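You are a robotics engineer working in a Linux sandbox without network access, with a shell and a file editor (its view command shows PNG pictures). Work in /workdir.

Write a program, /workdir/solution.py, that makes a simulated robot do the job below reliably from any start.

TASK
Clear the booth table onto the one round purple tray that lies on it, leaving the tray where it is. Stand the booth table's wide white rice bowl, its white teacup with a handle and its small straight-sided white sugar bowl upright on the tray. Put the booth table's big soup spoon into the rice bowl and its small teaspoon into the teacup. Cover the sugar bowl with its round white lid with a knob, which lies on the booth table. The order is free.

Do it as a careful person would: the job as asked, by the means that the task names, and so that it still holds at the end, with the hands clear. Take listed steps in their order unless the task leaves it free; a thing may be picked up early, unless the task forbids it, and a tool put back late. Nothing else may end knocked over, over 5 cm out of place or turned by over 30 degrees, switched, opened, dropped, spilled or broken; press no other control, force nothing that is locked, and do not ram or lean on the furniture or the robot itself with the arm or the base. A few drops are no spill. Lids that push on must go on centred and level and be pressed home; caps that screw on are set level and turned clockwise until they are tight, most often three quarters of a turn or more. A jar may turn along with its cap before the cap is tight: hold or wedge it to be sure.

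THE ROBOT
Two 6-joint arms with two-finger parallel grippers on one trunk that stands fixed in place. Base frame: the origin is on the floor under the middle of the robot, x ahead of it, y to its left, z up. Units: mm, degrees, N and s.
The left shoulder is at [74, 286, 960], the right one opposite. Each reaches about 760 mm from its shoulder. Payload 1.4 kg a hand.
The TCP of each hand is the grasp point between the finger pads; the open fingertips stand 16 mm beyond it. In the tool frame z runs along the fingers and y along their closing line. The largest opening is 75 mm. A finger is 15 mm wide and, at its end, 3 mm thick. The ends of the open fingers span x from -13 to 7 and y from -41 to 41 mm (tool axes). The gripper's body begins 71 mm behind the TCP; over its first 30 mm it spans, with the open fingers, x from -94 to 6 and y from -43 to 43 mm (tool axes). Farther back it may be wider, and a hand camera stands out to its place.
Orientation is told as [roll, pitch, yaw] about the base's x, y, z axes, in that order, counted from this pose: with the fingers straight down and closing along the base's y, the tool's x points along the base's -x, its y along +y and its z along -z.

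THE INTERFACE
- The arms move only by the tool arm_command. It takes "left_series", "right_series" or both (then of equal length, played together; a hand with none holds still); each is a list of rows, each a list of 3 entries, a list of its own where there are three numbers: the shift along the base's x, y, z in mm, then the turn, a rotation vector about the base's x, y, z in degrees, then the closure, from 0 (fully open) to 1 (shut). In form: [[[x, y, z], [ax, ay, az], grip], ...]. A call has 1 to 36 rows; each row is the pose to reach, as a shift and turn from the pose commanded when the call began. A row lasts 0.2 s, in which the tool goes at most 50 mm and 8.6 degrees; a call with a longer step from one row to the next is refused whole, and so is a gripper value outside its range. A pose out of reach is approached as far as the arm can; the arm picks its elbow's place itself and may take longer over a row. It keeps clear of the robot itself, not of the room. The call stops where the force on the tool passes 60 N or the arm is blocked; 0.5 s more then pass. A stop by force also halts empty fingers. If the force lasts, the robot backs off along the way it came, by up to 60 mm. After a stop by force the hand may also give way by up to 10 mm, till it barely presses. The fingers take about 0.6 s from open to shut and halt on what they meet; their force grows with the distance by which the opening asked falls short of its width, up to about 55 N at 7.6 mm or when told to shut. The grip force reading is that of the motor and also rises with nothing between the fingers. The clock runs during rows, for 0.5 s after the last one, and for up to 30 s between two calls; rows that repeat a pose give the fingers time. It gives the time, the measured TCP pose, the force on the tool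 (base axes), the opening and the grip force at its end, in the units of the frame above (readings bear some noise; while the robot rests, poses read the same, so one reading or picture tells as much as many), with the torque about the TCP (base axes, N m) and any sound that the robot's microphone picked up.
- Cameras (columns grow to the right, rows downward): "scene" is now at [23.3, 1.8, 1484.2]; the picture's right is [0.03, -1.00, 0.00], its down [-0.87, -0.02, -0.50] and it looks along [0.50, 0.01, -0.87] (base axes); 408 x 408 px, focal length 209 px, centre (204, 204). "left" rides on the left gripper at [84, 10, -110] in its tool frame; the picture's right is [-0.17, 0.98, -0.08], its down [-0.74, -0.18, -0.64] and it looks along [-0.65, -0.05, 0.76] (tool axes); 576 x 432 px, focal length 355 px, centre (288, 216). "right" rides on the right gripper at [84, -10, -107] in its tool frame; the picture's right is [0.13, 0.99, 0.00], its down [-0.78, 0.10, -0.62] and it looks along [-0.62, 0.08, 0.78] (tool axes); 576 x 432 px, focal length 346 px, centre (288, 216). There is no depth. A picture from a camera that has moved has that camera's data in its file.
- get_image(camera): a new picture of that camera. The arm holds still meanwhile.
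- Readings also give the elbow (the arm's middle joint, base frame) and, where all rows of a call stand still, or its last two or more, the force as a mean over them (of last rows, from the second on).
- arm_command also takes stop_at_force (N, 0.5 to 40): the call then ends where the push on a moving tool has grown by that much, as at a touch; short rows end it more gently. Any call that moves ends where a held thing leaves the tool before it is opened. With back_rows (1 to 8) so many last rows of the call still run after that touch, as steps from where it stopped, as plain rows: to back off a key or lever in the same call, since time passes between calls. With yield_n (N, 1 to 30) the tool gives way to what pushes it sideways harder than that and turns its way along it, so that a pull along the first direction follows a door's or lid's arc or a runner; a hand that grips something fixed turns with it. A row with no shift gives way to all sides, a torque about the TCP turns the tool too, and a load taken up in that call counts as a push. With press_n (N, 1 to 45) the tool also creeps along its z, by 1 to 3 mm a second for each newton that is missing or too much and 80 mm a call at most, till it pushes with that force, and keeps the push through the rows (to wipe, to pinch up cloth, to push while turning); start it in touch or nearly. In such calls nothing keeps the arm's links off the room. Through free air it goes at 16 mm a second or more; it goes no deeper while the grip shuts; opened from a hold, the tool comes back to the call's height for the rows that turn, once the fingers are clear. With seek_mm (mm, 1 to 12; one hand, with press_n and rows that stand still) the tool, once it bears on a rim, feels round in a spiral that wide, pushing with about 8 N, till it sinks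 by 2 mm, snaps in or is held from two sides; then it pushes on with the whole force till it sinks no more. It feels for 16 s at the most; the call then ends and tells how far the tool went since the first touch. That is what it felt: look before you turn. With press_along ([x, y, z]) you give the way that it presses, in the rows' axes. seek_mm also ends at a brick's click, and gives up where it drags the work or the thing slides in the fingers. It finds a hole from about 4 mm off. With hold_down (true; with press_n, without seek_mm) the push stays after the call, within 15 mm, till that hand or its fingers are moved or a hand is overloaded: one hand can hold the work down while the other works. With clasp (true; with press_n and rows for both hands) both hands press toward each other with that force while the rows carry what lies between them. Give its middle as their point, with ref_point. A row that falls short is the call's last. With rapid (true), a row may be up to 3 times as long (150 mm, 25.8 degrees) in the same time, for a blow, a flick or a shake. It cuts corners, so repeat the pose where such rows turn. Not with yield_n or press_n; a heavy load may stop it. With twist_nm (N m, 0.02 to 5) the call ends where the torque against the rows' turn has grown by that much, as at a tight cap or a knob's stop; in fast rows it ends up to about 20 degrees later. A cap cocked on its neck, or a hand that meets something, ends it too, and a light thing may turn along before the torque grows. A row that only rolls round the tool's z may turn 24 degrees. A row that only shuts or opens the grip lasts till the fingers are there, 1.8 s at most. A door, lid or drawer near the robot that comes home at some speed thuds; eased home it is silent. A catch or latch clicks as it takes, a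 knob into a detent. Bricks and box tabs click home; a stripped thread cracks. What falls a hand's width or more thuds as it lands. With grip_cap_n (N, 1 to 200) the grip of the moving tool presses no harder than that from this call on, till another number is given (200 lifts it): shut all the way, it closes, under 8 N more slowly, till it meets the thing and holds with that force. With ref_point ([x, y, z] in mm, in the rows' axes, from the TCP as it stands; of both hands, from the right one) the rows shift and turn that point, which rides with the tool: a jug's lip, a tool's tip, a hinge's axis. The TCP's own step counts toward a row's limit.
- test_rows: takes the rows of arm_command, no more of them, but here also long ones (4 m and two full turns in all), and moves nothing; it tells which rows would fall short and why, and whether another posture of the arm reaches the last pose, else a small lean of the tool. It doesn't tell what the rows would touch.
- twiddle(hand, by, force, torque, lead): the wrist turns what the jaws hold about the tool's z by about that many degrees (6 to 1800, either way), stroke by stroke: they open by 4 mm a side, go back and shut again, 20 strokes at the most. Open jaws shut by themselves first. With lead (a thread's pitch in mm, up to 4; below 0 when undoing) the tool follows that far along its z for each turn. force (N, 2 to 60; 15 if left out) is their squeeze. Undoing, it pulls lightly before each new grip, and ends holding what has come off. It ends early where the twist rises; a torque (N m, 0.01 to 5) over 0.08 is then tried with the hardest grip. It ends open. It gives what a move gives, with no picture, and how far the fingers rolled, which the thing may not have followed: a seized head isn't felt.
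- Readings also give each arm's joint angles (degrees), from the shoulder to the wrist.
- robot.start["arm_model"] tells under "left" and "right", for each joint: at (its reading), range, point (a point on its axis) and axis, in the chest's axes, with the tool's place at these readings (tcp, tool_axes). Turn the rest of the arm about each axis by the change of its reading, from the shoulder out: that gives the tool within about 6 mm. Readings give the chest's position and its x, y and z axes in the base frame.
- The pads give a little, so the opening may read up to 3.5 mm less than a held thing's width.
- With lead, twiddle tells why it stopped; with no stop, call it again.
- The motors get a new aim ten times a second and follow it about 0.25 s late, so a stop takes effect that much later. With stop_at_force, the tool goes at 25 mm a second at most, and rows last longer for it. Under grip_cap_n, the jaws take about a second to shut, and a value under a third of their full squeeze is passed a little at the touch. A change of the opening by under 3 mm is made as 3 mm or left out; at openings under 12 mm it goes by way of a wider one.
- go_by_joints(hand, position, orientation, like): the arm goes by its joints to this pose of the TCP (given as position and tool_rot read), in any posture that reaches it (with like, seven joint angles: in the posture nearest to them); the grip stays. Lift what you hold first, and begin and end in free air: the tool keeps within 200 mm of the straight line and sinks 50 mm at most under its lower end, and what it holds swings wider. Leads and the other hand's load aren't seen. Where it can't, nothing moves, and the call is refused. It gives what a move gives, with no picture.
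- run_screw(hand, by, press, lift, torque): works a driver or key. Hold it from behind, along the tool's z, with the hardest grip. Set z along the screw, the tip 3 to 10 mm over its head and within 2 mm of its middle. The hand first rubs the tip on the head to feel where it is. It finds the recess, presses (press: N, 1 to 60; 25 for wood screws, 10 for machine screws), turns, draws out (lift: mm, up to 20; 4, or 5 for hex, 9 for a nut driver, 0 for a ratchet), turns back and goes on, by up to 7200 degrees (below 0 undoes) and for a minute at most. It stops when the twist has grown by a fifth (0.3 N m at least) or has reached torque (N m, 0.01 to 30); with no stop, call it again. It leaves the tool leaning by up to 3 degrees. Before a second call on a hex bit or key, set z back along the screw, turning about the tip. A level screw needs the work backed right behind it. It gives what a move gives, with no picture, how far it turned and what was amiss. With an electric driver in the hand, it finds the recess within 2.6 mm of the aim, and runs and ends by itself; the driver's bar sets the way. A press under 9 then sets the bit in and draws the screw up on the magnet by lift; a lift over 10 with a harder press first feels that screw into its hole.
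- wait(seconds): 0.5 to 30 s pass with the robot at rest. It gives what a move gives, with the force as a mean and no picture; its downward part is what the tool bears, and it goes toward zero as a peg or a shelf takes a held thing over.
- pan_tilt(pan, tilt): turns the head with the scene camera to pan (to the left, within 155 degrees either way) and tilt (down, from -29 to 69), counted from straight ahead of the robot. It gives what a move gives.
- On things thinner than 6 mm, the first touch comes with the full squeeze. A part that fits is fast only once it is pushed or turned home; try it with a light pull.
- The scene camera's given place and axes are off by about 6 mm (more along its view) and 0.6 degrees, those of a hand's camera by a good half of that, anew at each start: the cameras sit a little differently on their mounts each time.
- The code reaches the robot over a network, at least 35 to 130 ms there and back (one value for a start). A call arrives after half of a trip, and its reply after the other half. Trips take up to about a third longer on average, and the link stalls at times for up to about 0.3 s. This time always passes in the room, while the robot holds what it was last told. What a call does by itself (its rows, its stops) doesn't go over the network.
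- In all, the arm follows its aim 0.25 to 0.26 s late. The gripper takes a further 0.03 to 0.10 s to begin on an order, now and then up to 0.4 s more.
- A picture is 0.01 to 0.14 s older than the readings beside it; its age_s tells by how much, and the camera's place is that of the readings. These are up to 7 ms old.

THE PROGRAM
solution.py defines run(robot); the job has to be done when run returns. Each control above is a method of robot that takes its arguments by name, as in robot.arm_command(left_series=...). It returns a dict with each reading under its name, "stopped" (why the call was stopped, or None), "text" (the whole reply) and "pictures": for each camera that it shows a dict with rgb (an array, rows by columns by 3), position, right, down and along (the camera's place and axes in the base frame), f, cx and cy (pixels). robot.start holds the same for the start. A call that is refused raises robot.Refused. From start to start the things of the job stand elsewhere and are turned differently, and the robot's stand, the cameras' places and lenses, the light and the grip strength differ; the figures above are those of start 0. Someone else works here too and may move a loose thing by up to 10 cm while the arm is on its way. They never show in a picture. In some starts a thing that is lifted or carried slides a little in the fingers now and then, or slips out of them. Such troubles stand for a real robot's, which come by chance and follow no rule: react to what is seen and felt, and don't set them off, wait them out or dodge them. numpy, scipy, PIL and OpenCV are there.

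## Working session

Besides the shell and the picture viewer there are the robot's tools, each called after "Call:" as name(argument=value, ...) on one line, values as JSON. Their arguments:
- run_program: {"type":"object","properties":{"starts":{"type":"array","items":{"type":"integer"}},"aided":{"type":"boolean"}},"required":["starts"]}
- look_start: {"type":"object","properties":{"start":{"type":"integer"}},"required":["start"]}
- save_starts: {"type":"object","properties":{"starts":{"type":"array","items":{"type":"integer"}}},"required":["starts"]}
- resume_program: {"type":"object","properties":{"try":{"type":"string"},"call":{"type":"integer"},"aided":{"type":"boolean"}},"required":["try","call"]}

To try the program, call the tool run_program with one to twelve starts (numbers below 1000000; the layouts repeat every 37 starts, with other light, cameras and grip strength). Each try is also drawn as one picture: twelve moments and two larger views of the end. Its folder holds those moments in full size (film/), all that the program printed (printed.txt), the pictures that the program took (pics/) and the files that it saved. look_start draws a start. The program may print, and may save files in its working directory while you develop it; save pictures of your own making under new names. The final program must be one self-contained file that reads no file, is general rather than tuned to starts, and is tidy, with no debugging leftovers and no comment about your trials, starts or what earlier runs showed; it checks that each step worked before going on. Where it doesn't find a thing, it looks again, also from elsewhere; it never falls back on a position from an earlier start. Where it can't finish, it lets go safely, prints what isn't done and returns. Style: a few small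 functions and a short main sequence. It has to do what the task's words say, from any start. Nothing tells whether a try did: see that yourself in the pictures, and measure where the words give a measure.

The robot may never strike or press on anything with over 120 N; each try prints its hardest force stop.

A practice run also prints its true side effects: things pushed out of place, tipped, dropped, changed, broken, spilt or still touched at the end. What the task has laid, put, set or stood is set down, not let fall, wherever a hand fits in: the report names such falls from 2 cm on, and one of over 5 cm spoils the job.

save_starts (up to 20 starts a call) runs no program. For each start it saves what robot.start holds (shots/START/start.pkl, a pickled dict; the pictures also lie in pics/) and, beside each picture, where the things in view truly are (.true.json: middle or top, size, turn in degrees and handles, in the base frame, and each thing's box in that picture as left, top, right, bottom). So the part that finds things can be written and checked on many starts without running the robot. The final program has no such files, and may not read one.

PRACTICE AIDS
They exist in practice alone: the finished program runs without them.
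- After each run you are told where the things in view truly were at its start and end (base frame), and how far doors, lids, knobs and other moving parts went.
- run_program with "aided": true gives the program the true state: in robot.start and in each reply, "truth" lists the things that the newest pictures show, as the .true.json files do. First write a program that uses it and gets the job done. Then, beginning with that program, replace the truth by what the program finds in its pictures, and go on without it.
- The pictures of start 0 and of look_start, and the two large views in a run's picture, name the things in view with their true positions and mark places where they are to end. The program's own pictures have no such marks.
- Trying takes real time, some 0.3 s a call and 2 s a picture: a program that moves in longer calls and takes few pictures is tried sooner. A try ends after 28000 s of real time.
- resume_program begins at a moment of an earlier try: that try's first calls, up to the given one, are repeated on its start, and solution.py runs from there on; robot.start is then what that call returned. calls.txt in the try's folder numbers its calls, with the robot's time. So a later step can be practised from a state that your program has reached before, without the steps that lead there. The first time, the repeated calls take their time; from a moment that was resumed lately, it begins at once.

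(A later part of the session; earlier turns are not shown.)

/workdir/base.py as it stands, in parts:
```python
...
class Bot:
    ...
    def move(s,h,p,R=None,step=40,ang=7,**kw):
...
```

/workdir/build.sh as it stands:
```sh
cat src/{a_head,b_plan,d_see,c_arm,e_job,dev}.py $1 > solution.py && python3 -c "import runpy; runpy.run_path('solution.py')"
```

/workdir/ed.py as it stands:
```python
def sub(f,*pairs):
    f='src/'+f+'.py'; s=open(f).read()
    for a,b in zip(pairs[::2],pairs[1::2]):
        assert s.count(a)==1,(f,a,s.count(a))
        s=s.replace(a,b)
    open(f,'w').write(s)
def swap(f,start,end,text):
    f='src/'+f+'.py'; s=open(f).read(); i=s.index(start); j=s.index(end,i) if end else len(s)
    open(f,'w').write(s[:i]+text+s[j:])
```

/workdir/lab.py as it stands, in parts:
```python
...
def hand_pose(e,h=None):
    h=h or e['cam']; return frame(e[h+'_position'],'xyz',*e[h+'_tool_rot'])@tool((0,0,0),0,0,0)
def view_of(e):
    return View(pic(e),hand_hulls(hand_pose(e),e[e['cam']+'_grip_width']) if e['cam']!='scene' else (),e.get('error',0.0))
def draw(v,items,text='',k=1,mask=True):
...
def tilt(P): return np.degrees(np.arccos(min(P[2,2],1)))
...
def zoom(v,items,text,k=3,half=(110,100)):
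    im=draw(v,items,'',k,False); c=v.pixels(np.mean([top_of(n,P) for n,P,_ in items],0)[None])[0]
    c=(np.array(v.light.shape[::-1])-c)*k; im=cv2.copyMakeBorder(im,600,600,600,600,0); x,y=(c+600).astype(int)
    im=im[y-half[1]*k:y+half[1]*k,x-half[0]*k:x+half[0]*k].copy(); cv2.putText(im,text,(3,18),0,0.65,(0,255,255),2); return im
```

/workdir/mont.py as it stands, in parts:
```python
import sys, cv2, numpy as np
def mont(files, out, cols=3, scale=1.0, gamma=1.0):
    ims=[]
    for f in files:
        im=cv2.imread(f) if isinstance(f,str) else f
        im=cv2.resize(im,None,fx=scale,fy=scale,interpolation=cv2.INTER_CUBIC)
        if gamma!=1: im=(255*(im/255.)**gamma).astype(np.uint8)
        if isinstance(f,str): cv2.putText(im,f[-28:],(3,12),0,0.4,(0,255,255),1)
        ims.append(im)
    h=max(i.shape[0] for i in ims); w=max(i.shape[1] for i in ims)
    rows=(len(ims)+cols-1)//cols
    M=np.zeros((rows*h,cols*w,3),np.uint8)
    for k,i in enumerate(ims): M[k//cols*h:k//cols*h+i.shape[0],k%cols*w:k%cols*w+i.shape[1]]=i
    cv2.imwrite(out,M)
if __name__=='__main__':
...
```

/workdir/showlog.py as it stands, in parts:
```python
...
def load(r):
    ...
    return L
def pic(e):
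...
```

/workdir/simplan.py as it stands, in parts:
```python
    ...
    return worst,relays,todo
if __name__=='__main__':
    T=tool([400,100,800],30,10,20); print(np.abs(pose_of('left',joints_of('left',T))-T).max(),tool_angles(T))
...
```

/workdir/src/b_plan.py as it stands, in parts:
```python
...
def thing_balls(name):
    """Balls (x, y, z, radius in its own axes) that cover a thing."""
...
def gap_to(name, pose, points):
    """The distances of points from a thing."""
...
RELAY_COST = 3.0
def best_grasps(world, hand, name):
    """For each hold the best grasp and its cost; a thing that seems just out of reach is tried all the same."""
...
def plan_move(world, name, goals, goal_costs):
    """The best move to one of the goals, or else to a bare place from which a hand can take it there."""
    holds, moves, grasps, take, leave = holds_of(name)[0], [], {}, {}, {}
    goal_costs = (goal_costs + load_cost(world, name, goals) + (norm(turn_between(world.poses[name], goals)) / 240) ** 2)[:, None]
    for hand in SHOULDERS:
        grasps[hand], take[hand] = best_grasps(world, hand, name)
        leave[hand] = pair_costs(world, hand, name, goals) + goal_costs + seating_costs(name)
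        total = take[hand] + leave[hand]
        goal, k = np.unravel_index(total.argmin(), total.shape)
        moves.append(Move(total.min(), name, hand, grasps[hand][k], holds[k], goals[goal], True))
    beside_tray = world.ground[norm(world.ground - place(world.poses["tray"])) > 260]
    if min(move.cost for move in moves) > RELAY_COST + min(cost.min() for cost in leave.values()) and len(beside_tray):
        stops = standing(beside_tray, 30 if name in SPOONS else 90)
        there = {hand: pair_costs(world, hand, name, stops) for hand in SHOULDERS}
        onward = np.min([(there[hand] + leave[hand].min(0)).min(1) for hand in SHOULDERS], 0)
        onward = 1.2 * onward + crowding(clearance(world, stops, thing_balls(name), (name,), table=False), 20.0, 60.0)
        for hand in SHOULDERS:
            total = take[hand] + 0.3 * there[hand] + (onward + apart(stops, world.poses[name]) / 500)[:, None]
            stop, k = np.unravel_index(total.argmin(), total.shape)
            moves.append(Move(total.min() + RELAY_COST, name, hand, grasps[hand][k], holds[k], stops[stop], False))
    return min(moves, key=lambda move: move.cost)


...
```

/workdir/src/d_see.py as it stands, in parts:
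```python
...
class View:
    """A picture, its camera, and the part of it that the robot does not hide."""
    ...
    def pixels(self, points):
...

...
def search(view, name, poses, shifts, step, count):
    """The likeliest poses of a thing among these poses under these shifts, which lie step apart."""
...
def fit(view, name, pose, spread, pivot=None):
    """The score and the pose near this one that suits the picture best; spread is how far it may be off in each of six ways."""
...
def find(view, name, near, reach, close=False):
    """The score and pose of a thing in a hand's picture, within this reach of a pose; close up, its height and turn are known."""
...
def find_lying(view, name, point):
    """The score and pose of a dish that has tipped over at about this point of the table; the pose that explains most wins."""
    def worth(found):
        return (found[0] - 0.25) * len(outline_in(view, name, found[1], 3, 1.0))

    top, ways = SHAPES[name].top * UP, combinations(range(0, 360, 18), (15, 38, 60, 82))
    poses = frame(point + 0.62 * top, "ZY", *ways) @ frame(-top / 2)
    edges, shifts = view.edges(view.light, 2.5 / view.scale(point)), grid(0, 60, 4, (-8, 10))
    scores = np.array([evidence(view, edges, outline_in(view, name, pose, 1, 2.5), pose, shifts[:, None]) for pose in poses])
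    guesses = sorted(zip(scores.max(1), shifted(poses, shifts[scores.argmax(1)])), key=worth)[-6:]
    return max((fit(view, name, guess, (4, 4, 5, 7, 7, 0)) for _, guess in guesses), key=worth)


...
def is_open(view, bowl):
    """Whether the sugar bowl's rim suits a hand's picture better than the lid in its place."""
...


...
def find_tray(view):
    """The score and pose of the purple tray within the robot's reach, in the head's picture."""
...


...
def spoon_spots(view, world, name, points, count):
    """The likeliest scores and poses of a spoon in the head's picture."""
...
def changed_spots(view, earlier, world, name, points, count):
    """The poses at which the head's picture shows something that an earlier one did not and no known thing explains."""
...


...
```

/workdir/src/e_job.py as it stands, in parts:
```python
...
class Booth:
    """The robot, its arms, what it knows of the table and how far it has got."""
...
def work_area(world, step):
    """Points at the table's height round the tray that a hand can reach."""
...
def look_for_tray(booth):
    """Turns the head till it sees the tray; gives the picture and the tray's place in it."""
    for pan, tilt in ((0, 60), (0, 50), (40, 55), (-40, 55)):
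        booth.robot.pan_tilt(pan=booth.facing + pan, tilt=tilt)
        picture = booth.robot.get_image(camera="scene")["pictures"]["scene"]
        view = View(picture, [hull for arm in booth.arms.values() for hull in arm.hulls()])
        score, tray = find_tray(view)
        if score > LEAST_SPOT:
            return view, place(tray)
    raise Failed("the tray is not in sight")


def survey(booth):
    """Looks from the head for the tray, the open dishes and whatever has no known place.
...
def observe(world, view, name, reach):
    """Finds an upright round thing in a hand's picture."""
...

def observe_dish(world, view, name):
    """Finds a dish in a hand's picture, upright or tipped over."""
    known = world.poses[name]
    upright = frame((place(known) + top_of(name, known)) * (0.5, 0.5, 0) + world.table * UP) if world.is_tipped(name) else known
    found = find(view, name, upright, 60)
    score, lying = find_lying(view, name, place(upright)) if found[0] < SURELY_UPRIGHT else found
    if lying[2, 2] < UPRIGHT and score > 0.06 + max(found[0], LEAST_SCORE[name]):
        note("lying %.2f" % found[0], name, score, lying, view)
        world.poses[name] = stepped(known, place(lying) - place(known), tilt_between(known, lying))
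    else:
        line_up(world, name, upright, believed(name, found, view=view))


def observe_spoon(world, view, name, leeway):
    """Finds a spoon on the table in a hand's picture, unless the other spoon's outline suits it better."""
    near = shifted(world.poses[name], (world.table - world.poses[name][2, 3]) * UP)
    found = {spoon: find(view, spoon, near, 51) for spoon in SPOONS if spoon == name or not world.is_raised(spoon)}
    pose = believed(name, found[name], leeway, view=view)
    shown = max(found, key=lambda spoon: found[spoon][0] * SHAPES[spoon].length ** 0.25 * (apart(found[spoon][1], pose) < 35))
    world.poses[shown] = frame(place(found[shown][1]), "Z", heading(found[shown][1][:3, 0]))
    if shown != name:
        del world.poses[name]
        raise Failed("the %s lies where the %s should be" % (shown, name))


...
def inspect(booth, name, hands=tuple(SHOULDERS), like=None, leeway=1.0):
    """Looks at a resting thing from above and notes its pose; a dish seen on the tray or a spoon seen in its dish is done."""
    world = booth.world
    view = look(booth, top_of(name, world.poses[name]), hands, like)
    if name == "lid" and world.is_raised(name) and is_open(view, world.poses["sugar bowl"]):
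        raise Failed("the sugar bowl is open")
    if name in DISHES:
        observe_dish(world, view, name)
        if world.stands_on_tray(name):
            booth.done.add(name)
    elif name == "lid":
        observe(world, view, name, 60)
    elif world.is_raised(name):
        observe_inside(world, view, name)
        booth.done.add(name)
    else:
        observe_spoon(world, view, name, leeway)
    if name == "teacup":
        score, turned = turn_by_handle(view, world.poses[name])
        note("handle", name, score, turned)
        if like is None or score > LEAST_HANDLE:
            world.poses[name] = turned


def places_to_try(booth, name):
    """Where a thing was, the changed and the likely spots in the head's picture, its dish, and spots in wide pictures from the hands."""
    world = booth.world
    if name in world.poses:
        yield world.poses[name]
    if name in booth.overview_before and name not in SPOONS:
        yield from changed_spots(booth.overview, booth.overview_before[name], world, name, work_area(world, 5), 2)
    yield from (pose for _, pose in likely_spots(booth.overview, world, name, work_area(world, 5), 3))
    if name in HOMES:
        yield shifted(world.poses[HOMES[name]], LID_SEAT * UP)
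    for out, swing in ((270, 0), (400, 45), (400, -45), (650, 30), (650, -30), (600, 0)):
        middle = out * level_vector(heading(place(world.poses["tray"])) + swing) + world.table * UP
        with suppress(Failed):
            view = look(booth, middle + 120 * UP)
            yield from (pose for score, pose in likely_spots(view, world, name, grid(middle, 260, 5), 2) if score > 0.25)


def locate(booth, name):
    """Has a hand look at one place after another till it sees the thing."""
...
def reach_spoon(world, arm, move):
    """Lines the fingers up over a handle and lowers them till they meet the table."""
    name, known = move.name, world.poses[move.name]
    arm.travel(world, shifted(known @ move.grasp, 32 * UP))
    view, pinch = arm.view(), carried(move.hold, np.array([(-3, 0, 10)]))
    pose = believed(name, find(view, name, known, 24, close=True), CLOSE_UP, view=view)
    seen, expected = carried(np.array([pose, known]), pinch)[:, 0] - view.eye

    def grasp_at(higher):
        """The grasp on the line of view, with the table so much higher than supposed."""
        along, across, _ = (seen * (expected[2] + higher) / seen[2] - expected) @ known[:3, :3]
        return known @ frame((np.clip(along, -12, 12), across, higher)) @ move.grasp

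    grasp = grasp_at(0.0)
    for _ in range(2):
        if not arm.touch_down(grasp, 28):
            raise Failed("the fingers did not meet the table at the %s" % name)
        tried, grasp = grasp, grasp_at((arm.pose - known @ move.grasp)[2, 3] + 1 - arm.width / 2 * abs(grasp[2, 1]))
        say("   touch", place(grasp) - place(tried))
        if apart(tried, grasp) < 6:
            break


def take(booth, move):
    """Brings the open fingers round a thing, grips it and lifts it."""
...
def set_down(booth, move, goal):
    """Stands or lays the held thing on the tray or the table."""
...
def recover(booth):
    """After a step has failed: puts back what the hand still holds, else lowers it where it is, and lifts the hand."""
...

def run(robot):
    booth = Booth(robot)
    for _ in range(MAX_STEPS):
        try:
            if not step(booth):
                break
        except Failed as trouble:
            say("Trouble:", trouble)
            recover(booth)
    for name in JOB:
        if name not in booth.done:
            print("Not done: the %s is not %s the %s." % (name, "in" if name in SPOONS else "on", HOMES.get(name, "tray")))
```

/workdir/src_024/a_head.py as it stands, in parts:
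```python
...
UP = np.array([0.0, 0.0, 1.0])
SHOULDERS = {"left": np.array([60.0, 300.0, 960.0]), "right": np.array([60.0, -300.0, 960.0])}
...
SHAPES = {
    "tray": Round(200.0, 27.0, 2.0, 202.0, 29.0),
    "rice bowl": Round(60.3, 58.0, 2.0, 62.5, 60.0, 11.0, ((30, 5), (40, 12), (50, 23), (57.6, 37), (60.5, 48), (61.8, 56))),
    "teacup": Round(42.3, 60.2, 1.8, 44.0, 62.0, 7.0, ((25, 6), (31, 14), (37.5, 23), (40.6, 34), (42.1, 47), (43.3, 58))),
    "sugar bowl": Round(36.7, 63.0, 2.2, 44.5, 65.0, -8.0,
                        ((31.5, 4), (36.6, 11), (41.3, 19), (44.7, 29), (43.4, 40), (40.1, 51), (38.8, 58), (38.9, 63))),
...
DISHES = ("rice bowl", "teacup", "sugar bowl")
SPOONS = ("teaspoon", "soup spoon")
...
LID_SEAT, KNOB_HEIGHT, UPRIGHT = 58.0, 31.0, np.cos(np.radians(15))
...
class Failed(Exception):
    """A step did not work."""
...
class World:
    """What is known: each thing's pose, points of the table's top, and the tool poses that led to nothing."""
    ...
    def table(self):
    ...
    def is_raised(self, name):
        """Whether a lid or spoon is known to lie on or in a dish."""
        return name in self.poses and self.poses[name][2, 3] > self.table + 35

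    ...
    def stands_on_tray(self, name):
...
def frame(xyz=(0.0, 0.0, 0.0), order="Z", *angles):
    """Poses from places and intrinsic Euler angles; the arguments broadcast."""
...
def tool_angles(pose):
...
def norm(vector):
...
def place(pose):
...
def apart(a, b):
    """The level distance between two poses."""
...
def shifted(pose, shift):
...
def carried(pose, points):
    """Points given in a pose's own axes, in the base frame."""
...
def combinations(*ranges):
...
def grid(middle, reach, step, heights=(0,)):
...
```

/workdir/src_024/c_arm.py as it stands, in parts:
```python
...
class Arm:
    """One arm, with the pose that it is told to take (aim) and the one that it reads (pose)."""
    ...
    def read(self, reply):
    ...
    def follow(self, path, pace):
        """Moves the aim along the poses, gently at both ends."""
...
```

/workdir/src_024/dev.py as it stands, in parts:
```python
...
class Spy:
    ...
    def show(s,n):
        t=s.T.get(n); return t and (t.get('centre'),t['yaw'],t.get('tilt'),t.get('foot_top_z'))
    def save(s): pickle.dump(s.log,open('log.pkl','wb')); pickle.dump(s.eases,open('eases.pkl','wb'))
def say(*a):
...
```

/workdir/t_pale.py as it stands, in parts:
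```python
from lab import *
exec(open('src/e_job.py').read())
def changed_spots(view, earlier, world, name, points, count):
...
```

```bash
cd /workdir && cat t_end.py; for r in 134 135 137 151 153 155; do echo == $r; grep -c . runs/027_start$r/printed.txt; grep Trouble runs/027_start$r/printed.txt | cut -d' ' -f1,3- | tr '\n' ';' | cut -c1-900; echo; done; python3 t_end.py 027_start134,027_start135,027_start137,027_start151,027_start153,027_start155 "teaspoon,soup spoon" 4
```

```text
from lab import *
ims=[]
for r in sys.argv[1].split(','):
    L=load('runs/'+r)
    for want in sys.argv[2].split(','):
        E=[e for e in L if any(n==want for n,P,s,w in e['found']) and e['cam']!='scene']
        e=E[-1]; n,P,s,w=[f for f in e['found'] if f[0]==want][-1]
        v=view_of(e); im=draw(v,[],'',1.5,False); c=(np.array(v.light.shape[::-1])-v.pixels(place(P)[None])[0])*1.5
        im=cv2.copyMakeBorder(im,400,400,400,400,0); x,y=(c+400).astype(int); h=250 if want=='lid' else 160
        im=cv2.resize(im[y-h:y+h,x-h:x+h],(300,300)); cv2.putText(im,'%s #%d %s %.2f'%(r[9:],e['n'],want,s),(3,16),0,0.5,(0,255,255),1); ims.append(im)
mont(ims,'v/a.png',int(sys.argv[3]))
== 134
11
51 dropped on purpose rice bowl;138 dropped on purpose lid;201 dropped on purpose teaspoon;246 the teaspoon is nowhere to be seen;280 the teaspoon is not where it should be;294 the teaspoon has moved;310 the teaspoon has moved;336 dropped on purpose soup spoon;

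== 135
9
14 the sugar bowl is not where it should be;135 dropped on purpose lid;198 dropped on purpose teaspoon;252 the teaspoon is nowhere to be seen;299 the teaspoon is nowhere to be seen;323 dropped on purpose soup spoon;

== 137
14
21 dropped on purpose sugar bowl;103 the right arm stopped: stopped in row 4 (right hand): the held thing left the tool; the commanded pose is now the measured one;160 dropped on purpose lid;221 dropped on purpose teaspoon;285 dropped on purpose soup spoon;301 the soup spoon has moved;313 the soup spoon is not where it should be;329 the soup spoon is not where it should be;359 the soup spoon is nowhere to be seen;

== 151
13
53 the left arm stopped: it fell short;138 dropped on purpose lid;178 the lid is nowhere to be seen;221 the lid is nowhere to be seen;245 dropped on purpose teaspoon;308 dropped on purpose soup spoon;344 the soup spoon is nowhere to be seen;382 the soup spoon is nowhere to be seen;

== 153
12
53 dropped on purpose teacup;135 dropped on purpose lid;208 dropped on purpose teaspoon;251 the teaspoon is nowhere to be seen;291 the teaspoon is nowhere to be seen;317 dropped on purpose soup spoon;352 the soup spoon is nowhere to be seen;387 the soup spoon is nowhere to be seen;

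== 155
20
53 dropped on purpose teacup;88 dropped on purpose rice bowl;137 the teacup is nowhere to be seen;168 the teacup is nowhere to be seen;191 dropped on purpose lid;203 the lid is not where it should be;217 the lid is not where it should be;231 the lid is not where it should be;243 the lid is not where it should be;257 the lid is not where it should be;271 the lid is not where it should be;285 the lid is not where it should be;310 dropped on purpose soup spoon;346 the soup spoon is nowhere to be seen;375 the soup spoon is nowhere to be seen;
Traceback (most recent call last):
  File "/workdir/t_end.py", line 7, in <module>
    e=E[-1]; n,P,s,w=[f for f in e['found'] if f[0]==want][-1]
      ~^^^^
IndexError: list index out of range
```

View /workdir/v/a.png

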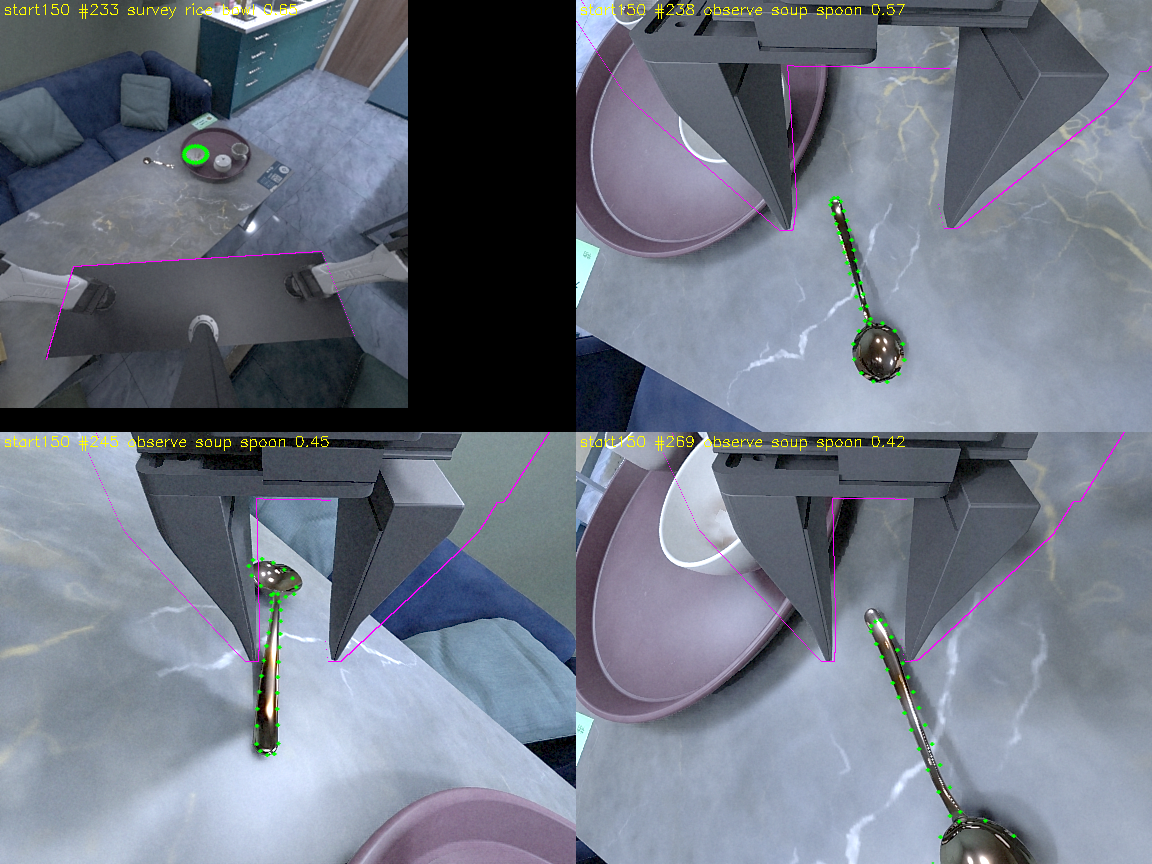

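```bash
cd /workdir && cat > t_drop.py <<'E'
from lab import *
CASES=[(134,'teaspoon',201),(135,'teaspoon',198),(137,'soup spoon',285),(151,'soup spoon',308),(153,'teaspoon',208),(153,'soup spoon',317),(155,'soup spoon',310),(151,'lid',138),(155,'lid',191),(154,'lid',150),(155,'teacup',53)]
def best_views(s,name,after):
    L=load('runs/027_start%d'%s); out=[]
    for e in L:
        if e['n']<=after+2 or e['cam']=='scene' or name not in e['T']: continue
        p=e['pictures'][e['cam']]; t=e['T'][name]; c=np.array(t.get('centre',t.get('top')))
        d=c-p['position']; loc=np.array([d@p['right'],d@p['down'],d@p['along']])
        if loc[2]<50: continue
        out.append((np.hypot(loc[0]/loc[2],loc[1]/loc[2]+0.22)+abs(loc[2]-270)/500,e['n'],e,c))
    return sorted(out,key=lambda x:x[:2]),L
if __name__=='__main__':
  ims=[]
  for s,name,after in CASES:
    (_,n,e,c),*_=best_views(s,name,after)[0]
    v=view_of(e); im=draw(v,[],'',1.5,False); q=(np.array(v.light.shape[::-1])-v.pixels(c[None])[0])*1.5
    im=cv2.copyMakeBorder(im,400,400,400,400,0); x,y=(q+400).astype(int); h=190
    im=im[y-h:y+h,x-h:x+h].copy(); cv2.putText(im,'%s #%d %s'%(s,n,name),(3,16),0,0.5,(0,255,255),1); ims.append(im)
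    print(s,n,name,c,e['T'][name].get('tilt'),e['T'][name].get('foot_top_z'),e['tag'])
  mont(ims,'v/a.png',4)
E
python3 t_drop.py
```

```text
134 244 teaspoon [610. -68. 780.] 164 [753.0, 806.0] 
135 252 teaspoon [592.  -1. 761.] 18 [750.0, 773.0] 
137 359 soup spoon [ 565. -373.  778.] 18 [743.0, 813.0] 
151 325 soup spoon [593. 148. 769.] 17 [753.0, 785.0] observe rice bowl 0.78 observe soup spoon 0.15 
153 266 teaspoon [606. 129. 770.] 22 [741.0, 799.0] observe teacup 0.83 observe teaspoon 0.16 
153 382 soup spoon [533. 181. 754.] 13 [739.0, 769.0] 
155 346 soup spoon [545.  38. 781.] 11 [755.0, 808.0] observe soup spoon 0.27 
151 151 lid [545. -63. 795.] 44 [752.0, 839.0] observe lid 0.41 
155 227 lid [ 577. -199.  789.] 23 [754.0, 825.0] observe sugar bowl 0.77 
154 181 lid [ 396. -143.  761.] 138 [713.0, 809.0] observe lid 0.56 
155 265 teacup [317. 120. 787.] 180 [756.0, 818.0] observe lid 0.54 
```

View /workdir/v/a.png

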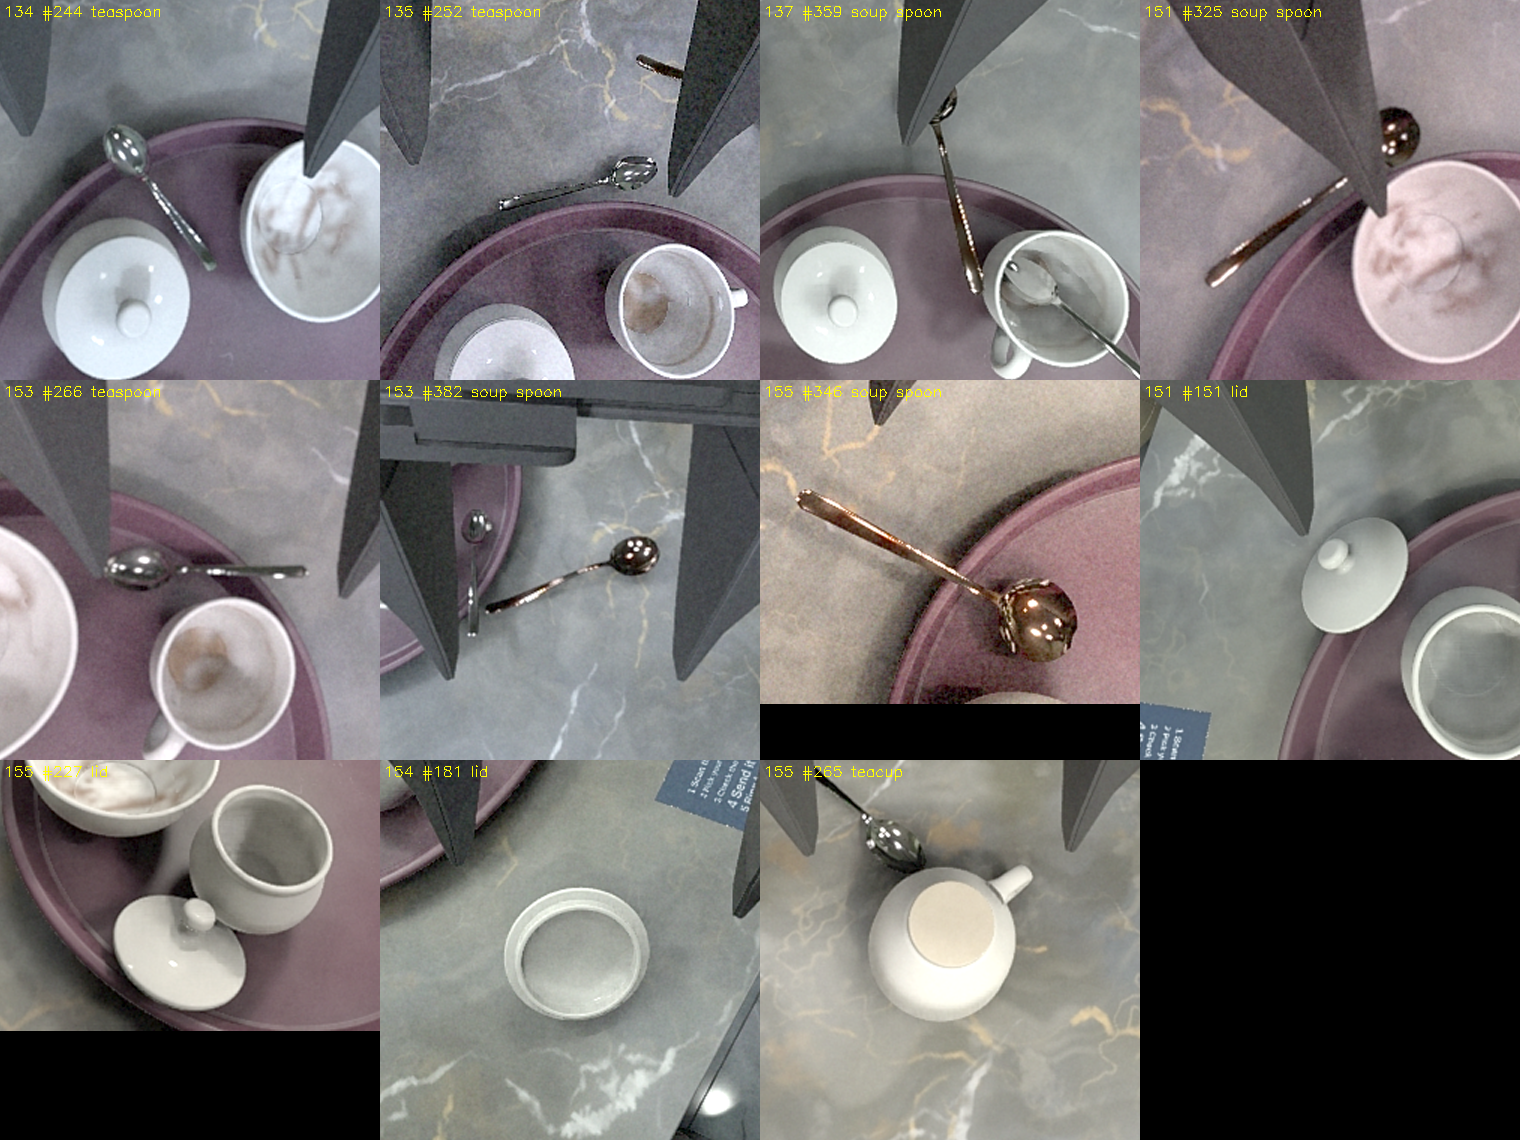

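```bash
cd /workdir && cat > t_slips.py <<'E'
import re,glob
n=0
for f in sorted(glob.glob('runs/0[12]*/trace.txt')):
    cur=None; n+=1; L=open(f).read().split('\n'); k=0
    for i,l in enumerate(L):
        g=re.search(r'(\d+) gripped (\S+) ([a-z ]+)',l)
        if g: cur=g
        if 'left the tool' in l and not l.startswith('#') and cur:
            p=l.split(); print(f[5:18],cur[3],'w',cur[2],'calls after grip',int(p[0])-int(cur[1]),'rows',p[3],re.search(r'row \d+',l)[0])
        if 'has left the fingers' in l: print(f[5:18],l)
print(n)
E
python3 t_slips.py
```

```text
017_start2/tr soup spoon  w 9.7 calls after grip 2 rows 36 row 6
018_start3/tr sugar bowl  w 7.0 calls after grip 1 rows 8 row 8
020_start3/tr soup spoon  w 9.8 calls after grip 1 rows 7 row 7
020_start38/t lid  w 18.6 calls after grip 1 rows 8 row 8
021_start15/t rice bowl  w 10.5 calls after grip 2 rows 36 row 36
021_start15/t teaspoon  w 6.6 calls after grip 2 rows 36 row 7
021_start20/t teaspoon  w 7.4 calls after grip 1 rows 7 row 7
021_start20/t soup spoon  w 9.6 calls after grip 2 rows 24 row 4
021_start9/tr lid  w 18.5 calls after grip 2 rows 8 row 8
021_start9/tr soup spoon  w 9.4 calls after grip 2 rows 18 row 5
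022_start43/t sugar bowl  w 6.4 calls after grip 1 rows 8 row 8
023_start25/t sugar bowl  w 7.4 calls after grip 2 rows 17 row 6
023_start25/t teaspoon  w 7.0 calls after grip 2 rows 22 row 13
025_start120/ lid  w 18.5 calls after grip 2 rows 10 row 7
025_start120/ soup spoon  w 9.2 calls after grip 2 rows 21 row 6
026_start123/ lid  w 18.3 calls after grip 2 rows 11 row 6
026_start124/ sugar bowl  w 6.6 calls after grip 2 rows 13 row 11
027_start137/ rice bowl  w 10.8 calls after grip 2 rows 24 row 4
93
```

```bash
cd /workdir && cp -r src src_027 && cat > t_drop2.py <<'E'
from t_drop import *
def find2(view,name,near,reach):
    turns=np.arange(-180,180,5)
    groups=[near@frame((0,0,up),'ZY',part,pitch) for part in (turns[abs(turns)<90],turns[abs(turns)>=90]) for pitch,up in ((0,0),(-14,18),(14,18))]
    guesses=[g for poses in groups for g in search(view,name,poses,grid(0,reach,3,(-6,6)),3,2)]
    return sorted((fit(view,name,g,(5,2,4,0,1.5,2)) for g in guesses),key=lambda p:-p[0])
ims=[]
for s,name,after in CASES[:9]:
    B,L=best_views(s,name,after); _,n,e,c=B[0]; v=view_of(e); table=L[-1]['T']['tray']['foot_top_z'][0]
    near=frame((c[0]+15,c[1]-10,table)); t0=time.time()
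    a=find(v,name,near,51); t1=time.time()
    b=find2(v,name,near,51)[0] if name in SPOONS else find_lying(v,name,place(near)+10*UP)
    print(s,name,'plain %.2f'%a[0],place(a[1])-(*c[:2],table),'%.1fs'%(t1-t0),'free %.2f'%b[0],place(b[1])-(*c[:2],table),'tilt %.0f'%tilt(b[1]),'%.1fs'%(time.time()-t1),flush=True)
    ims.append(zoom(v,[(name,a[1],(0,0,255)),(name,b[1],(0,255,0))],'%d %.2f %.2f'%(s,a[0],b[0]),2,(120,110)))
mont(ims,'v/a.png',3)
E
python3 t_drop2.py
```

```text
134 teaspoon plain 0.33 [-10.7 -17.2  -8.3] 2.6s free 0.35 [-10.  -20.3  11.8] tilt 15 5.7sTraceback (most recent call last):
  File "/workdir/t_drop2.py", line 9, in <module>
    B,L=best_views(s,name,after); _,n,e,c=B[0]; v=view_of(e); table=L[-1]['T']['tray']['foot_top_z'][0]
                                                                    ~~~~~~~~~~~~~~~~~~^^^^^^^^^^^^^^
KeyError: 'foot_top_z'
```

View /workdir/v/a.png

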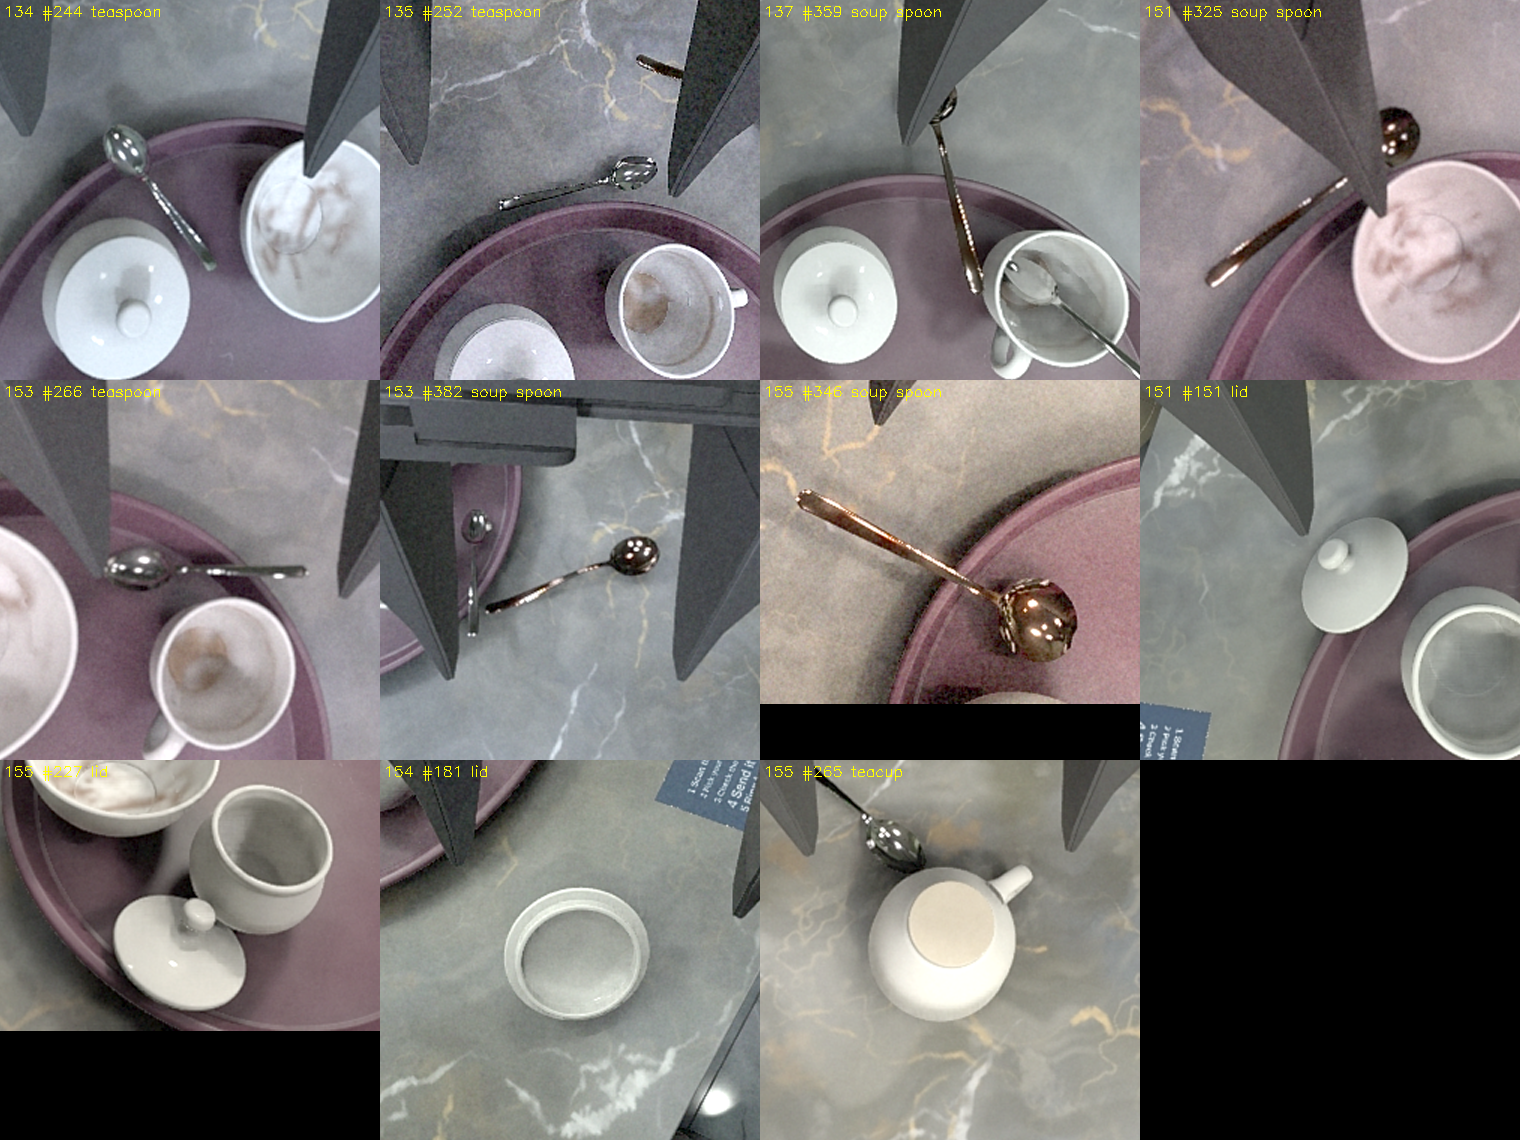

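```bash
cd /workdir && sed -i "s/table=L\[-1\]\['T'\]\['tray'\]\['foot_top_z'\]\[0\]/table=L[-1]['T']['sugar bowl']['foot_top_z'][0]-4/" t_drop2.py && python3 t_drop2.py
```

```text
134 teaspoon plain 0.33 [-10.7 -17.2  -8.3] 2.8s free 0.35 [-10.  -20.3  11.8] tilt 15 6.0s
135 teaspoon plain 0.32 [ 6.3 14.2 -4. ] 2.5s free 0.35 [ 1.2 -0.4 13.1] tilt 14 5.9s
137 soup spoon plain 0.45 [ 3.5  7.6 -1. ] 2.5s free 0.44 [-6.  19.9  7.1] tilt 15 5.9s
151 soup spoon plain 0.50 [-6.3 -3.  -4.2] 2.6s free 0.50 [-6.3 -3.  -4.2] tilt 0 5.8s
153 teaspoon plain 0.37 [21.1 48.8 -7.2] 2.7s free 0.47 [19.9 43.6 20.3] tilt 16 6.1s
153 soup spoon plain 0.45 [ 1.9  8.1 -1. ] 2.5s free 0.45 [ 1.9  8.1 -1. ] tilt 1 5.6s
155 soup spoon plain 0.44 [-4.4 -2.2 -5.6] 2.6s free 0.45 [-6.8  2.  17.8] tilt 15 5.7s
151 lid plain 0.25 [ 2.7  7.  24. ] 0.5s free 0.74 [13.4 14.8 33.7] tilt 47 1.4s
155 lid plain 0.50 [  7.9  18.5 -11. ] 0.5s free 0.67 [-5.2  1.7 23.8] tilt 20 1.6s
```

View /workdir/v/a.png

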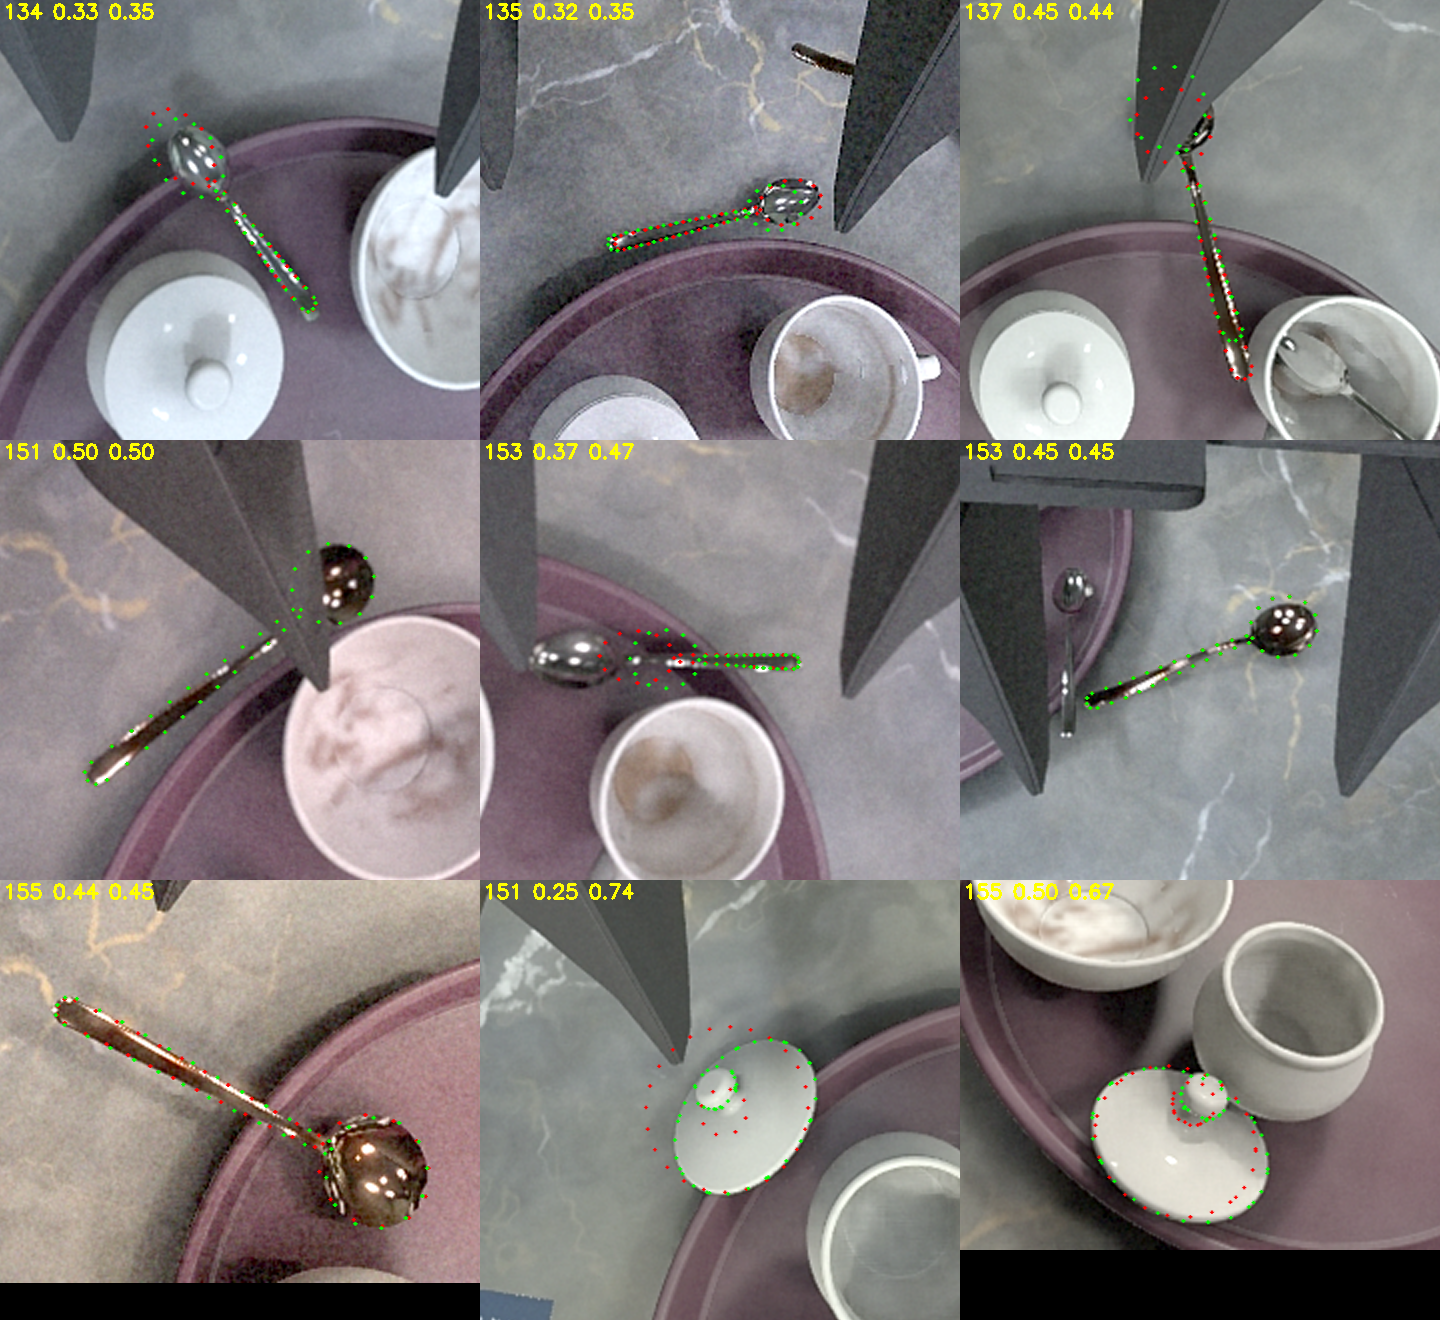

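```bash
cd /workdir && cat > t_drop3.py <<'E'
from lab import *
exec(open('src/e_job.py').read().replace('def run(','def run_('))
class A: pass
def scene(e):
    hulls=[]
    for h in SHOULDERS:
        a=A(); a.hand=h; a.elbow=np.array(e[h+'_elbow']); a.pose=hand_pose(e,h); hulls+=Arm.hulls(a)
    return View(pic(e),hulls)
for r in sorted(glob.glob('runs/027_*')):
    L=load(r)
    for m in re.finditer(r'(\d+) Trouble: dropped on purpose (teaspoon|soup spoon)',open(r+'/printed.txt').read()):
        n,name=int(m[1]),m[2]; S=[e for e in L if e['cam']=='scene']
        a=[e for e in S if e['n']<n][-1]; b=[e for e in S if e['n']>n][0]
        va,vb=scene(a),scene(b); tray=find_tray(vb)[1]; T=b['T']; off=place(tray)-np.array(T['tray'].get('centre',T['tray'].get('top'))); off[2]=0
        W=World({'tray':tray})
        for k,t in T.items():
            if k not in('tray',name): W.poses[k]=frame((*(np.array(t['centre'])+off)[:2],tray[2,3]+(t['centre'][2]-T['rice bowl']['centre'][2]+30-SHAPES[k].top/2)),'Z',t['yaw'])
        later=[e for e in L if e['n']>b['n']][:8]; tt=T[name] if T[name]['centre'][2]<800 else later[-1]['T'][name]
        true=np.array(tt['centre'])+off
        C=changed_spots(vb,va,W,name,work_area(W,5),2); K=spoon_spots(vb,W,name,work_area(W,5),3)
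        print(r[-3:],name,'changed',norm((place(C)-true)[:,:2]),'likely',[(round(float(s),2),int(norm((place(P)-true)[:2]))) for s,P in K],flush=True)
E
python3 t_drop3.py
```

```text
134 teaspoon changed [28.5 97.1] likely [(0.31, 289), (0.29, 270), (0.29, 589)]
134 soup spoon changed [ 97.6 120. ] likely [(0.25, 531), (0.23, 613), (0.22, 498)]
135 teaspoon changed [37.4 35.2] likely [(0.51, 321), (0.29, 339), (0.24, 405)]
135 soup spoon changed [67.7 51.6] likely [(0.61, 2), (0.59, 388), (0.27, 502)]
136 teaspoon changed [31.  40.7] likely [(0.54, 9), (0.47, 262), (0.33, 377)]
136 soup spoon changed [65.7 56. ] likely [(0.49, 5), (0.36, 503), (0.21, 655)]
137 teaspoon changed [39.  41.4] likely [(0.55, 7), (0.41, 107), (0.3, 497)]
137 soup spoon changed [53.9 40.1] likely [(0.28, 479), (0.25, 353), (0.21, 394)]
148 teaspoon changed [27.2 43. ] likely [(0.45, 388), (0.45, 7), (0.29, 590)]
148 soup spoon changed [ 86.4 130.7] likely [(0.46, 432), (0.26, 380), (0.24, 444)]
149 teaspoon changed [52. 53.] likely [(0.69, 2), (0.4, 572), (0.28, 782)]
150 teaspoon changed [212.2 253.2] likely [(0.38, 479), (0.35, 342), (0.3, 296)]
151 teaspoon changed [51.8 19.4] likely [(0.62, 6), (0.35, 329), (0.26, 531)]
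151 soup spoon changed [73.4 16.4] likely [(0.24, 524), (0.21, 241), (0.2, 382)]
152 teaspoon changed [25.9 46.6] likely [(0.59, 8), (0.43, 402), (0.3, 552)]
152 soup spoon changed [93.2 65.8] likely [(0.43, 121), (0.38, 485), (0.27, 445)]
153 teaspoon changed [15.2 56.9] likely [(0.3, 379), (0.28, 521), (0.27, 165)]
153 soup spoon changed [56.3 17.5] likely [(0.42, 5), (0.34, 118), (0.29, 577)]
154 teaspoon changed [35.5 36.7] likely [(0.67, 4), (0.4, 354), (0.35, 609)]
154 soup spoon changed [62.  48.2] likely [(0.56, 4), (0.32, 633), (0.29, 116)]
155 soup spoon changed [72. 52.] likely [(0.33, 369), (0.3, 509), (0.25, 518)]
```

```bash
cd /workdir && cat > e32.py <<'E'
from ed import *
sub('e_job',
'''def observe_dish(world, view, name):
    """Finds a dish in a hand's picture, upright or tipped over."""''',
'''def observe_round(world, view, name):
    """Finds a dish or the lid in a hand's picture, upright or tipped."""''',
'find(view, spoon, near, 51)','find(view, spoon, near, 60)',
'''    if name == "lid" and world.is_raised(name) and is_open(view, world.poses["sugar bowl"]):
        raise Failed("the sugar bowl is open")
    if name in DISHES:
        observe_dish(world, view, name)
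        if world.stands_on_tray(name):
            booth.done.add(name)
    elif name == "lid":
        observe(world, view, name, 60)
    elif world.is_raised(name):
''','''    if name == "lid" and world.is_raised(name):
        if is_open(view, world.poses["sugar bowl"]):
            raise Failed("the sugar bowl is open")
        observe(world, view, name, 60)
    elif name not in SPOONS:
        observe_round(world, view, name)
        if name in DISHES and world.stands_on_tray(name):
            booth.done.add(name)
    elif world.is_raised(name):
''',
'    if name in booth.overview_before and name not in SPOONS:','    if name in booth.overview_before:',
'''        if apart(tried, grasp) < 6:
            break
''','''        if apart(tried, grasp) < 6:
            break
    arm.follow(shifted(arm.aim, -arm.width * abs(grasp[2, 1]) * UP)[None], 0.2)
''',
'"""Lines the fingers up over a handle and lowers them till they meet the table."""',
'"""Lines the fingers up over a handle and lowers them onto the table; a hand that leans aside has to sink as they shut."""')
sub('a_head','self.poses[name][2, 3] > self.table + 35','self.poses[name][2, 3] > self.table + (48 if name == "lid" else 35)')
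sub('d_see','"""The score and pose of a dish that has tipped over at about this point of the table; the pose that explains most wins."""',
'"""The score and pose of a round thing that lies tipped at about this point of the table; the pose that explains most wins."""',
'frame(point + 0.62 * top, "ZY", *ways)','frame(point + 38 * UP, "ZY", *ways)')
sub('b_plan','''    for hand in SHOULDERS:
        grasps[hand], take[hand] = best_grasps(world, hand, name)
''','''    across_rim = name in SPOONS and gap_to("tray", world.poses["tray"], carried(world.poses[name], thing_balls(name)[1:, :3])).min() < 2
    for hand in SHOULDERS:
        grasps[hand], take[hand] = best_grasps(world, hand, name)
''','        total = take[hand] + leave[hand]\n','        total = take[hand] + leave[hand] + 4 * RELAY_COST * across_rim\n')
E
python3 e32.py && bash build.sh && cat > t_lid3.py <<'E'
from lab import *
for r in sorted(glob.glob('runs/02[56]_*')):
    try: L=load(r)
    except Exception: continue
    out=[]
    for e in L:
        for n,P,s,w in e['found']:
            if n=='lid' and w=='observe' and e['cam']!='scene' and e[e['cam']+'_grip_width']>70 and s<0.68:
                v=view_of(e); sc,Q=find_lying(v,'lid',place(P)); out.append('#%d %.2f/%.2f t%.0f%s'%(e['n'],s,sc,tilt(Q),' !!' if Q[2,2]<UPRIGHT and sc>0.06+max(s,0.5) else ''))
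    print(r[-3:],*out,flush=True)
E
python3 t_lid3.py
```

```text
112
113
114
115
116
117
118
119
120
121
122 #97 0.29/0.43 t48
111
123
124
125
126
127
128
129
130
131
132
133
```

```bash
cd /workdir && cat > x_roll.py <<'E'

_grasps_of=grasps_of; ROLL=[0]
def grasps_of(name):
    g,c=_grasps_of(name); skew,roll=combinations((0,-20,20,-35,35),(0,-15,15,-28,28))
    return g,c+np.where(roll==ROLL[0],0,np.inf)[:,None]
def main(robot):
    booth=Booth(robot); survey(booth); w=booth.world
    for name in SPOONS:
        for roll in (28,-28,15):
            ROLL[0]=roll
            try:
                locate(booth,name); move=plan_move(w,name,w.poses[name][None],0.0); say('MOVE',name,move.hand,'%.1f'%move.cost,'',tool_angles(w.poses[name]@move.grasp))
                if not np.isfinite(move.cost): continue
                inspect(booth,name,[move.hand],w.poses[name]@move.grasp,0.85); take(booth,move); print(name[:3],roll,'w',booth.arm.width)
                set_down(booth,move,w.poses[name])
            except Failed as t:
                say('Trouble',roll,t); recover(booth)
E
bash build.sh x_roll.py
```

```text
(no output)
```

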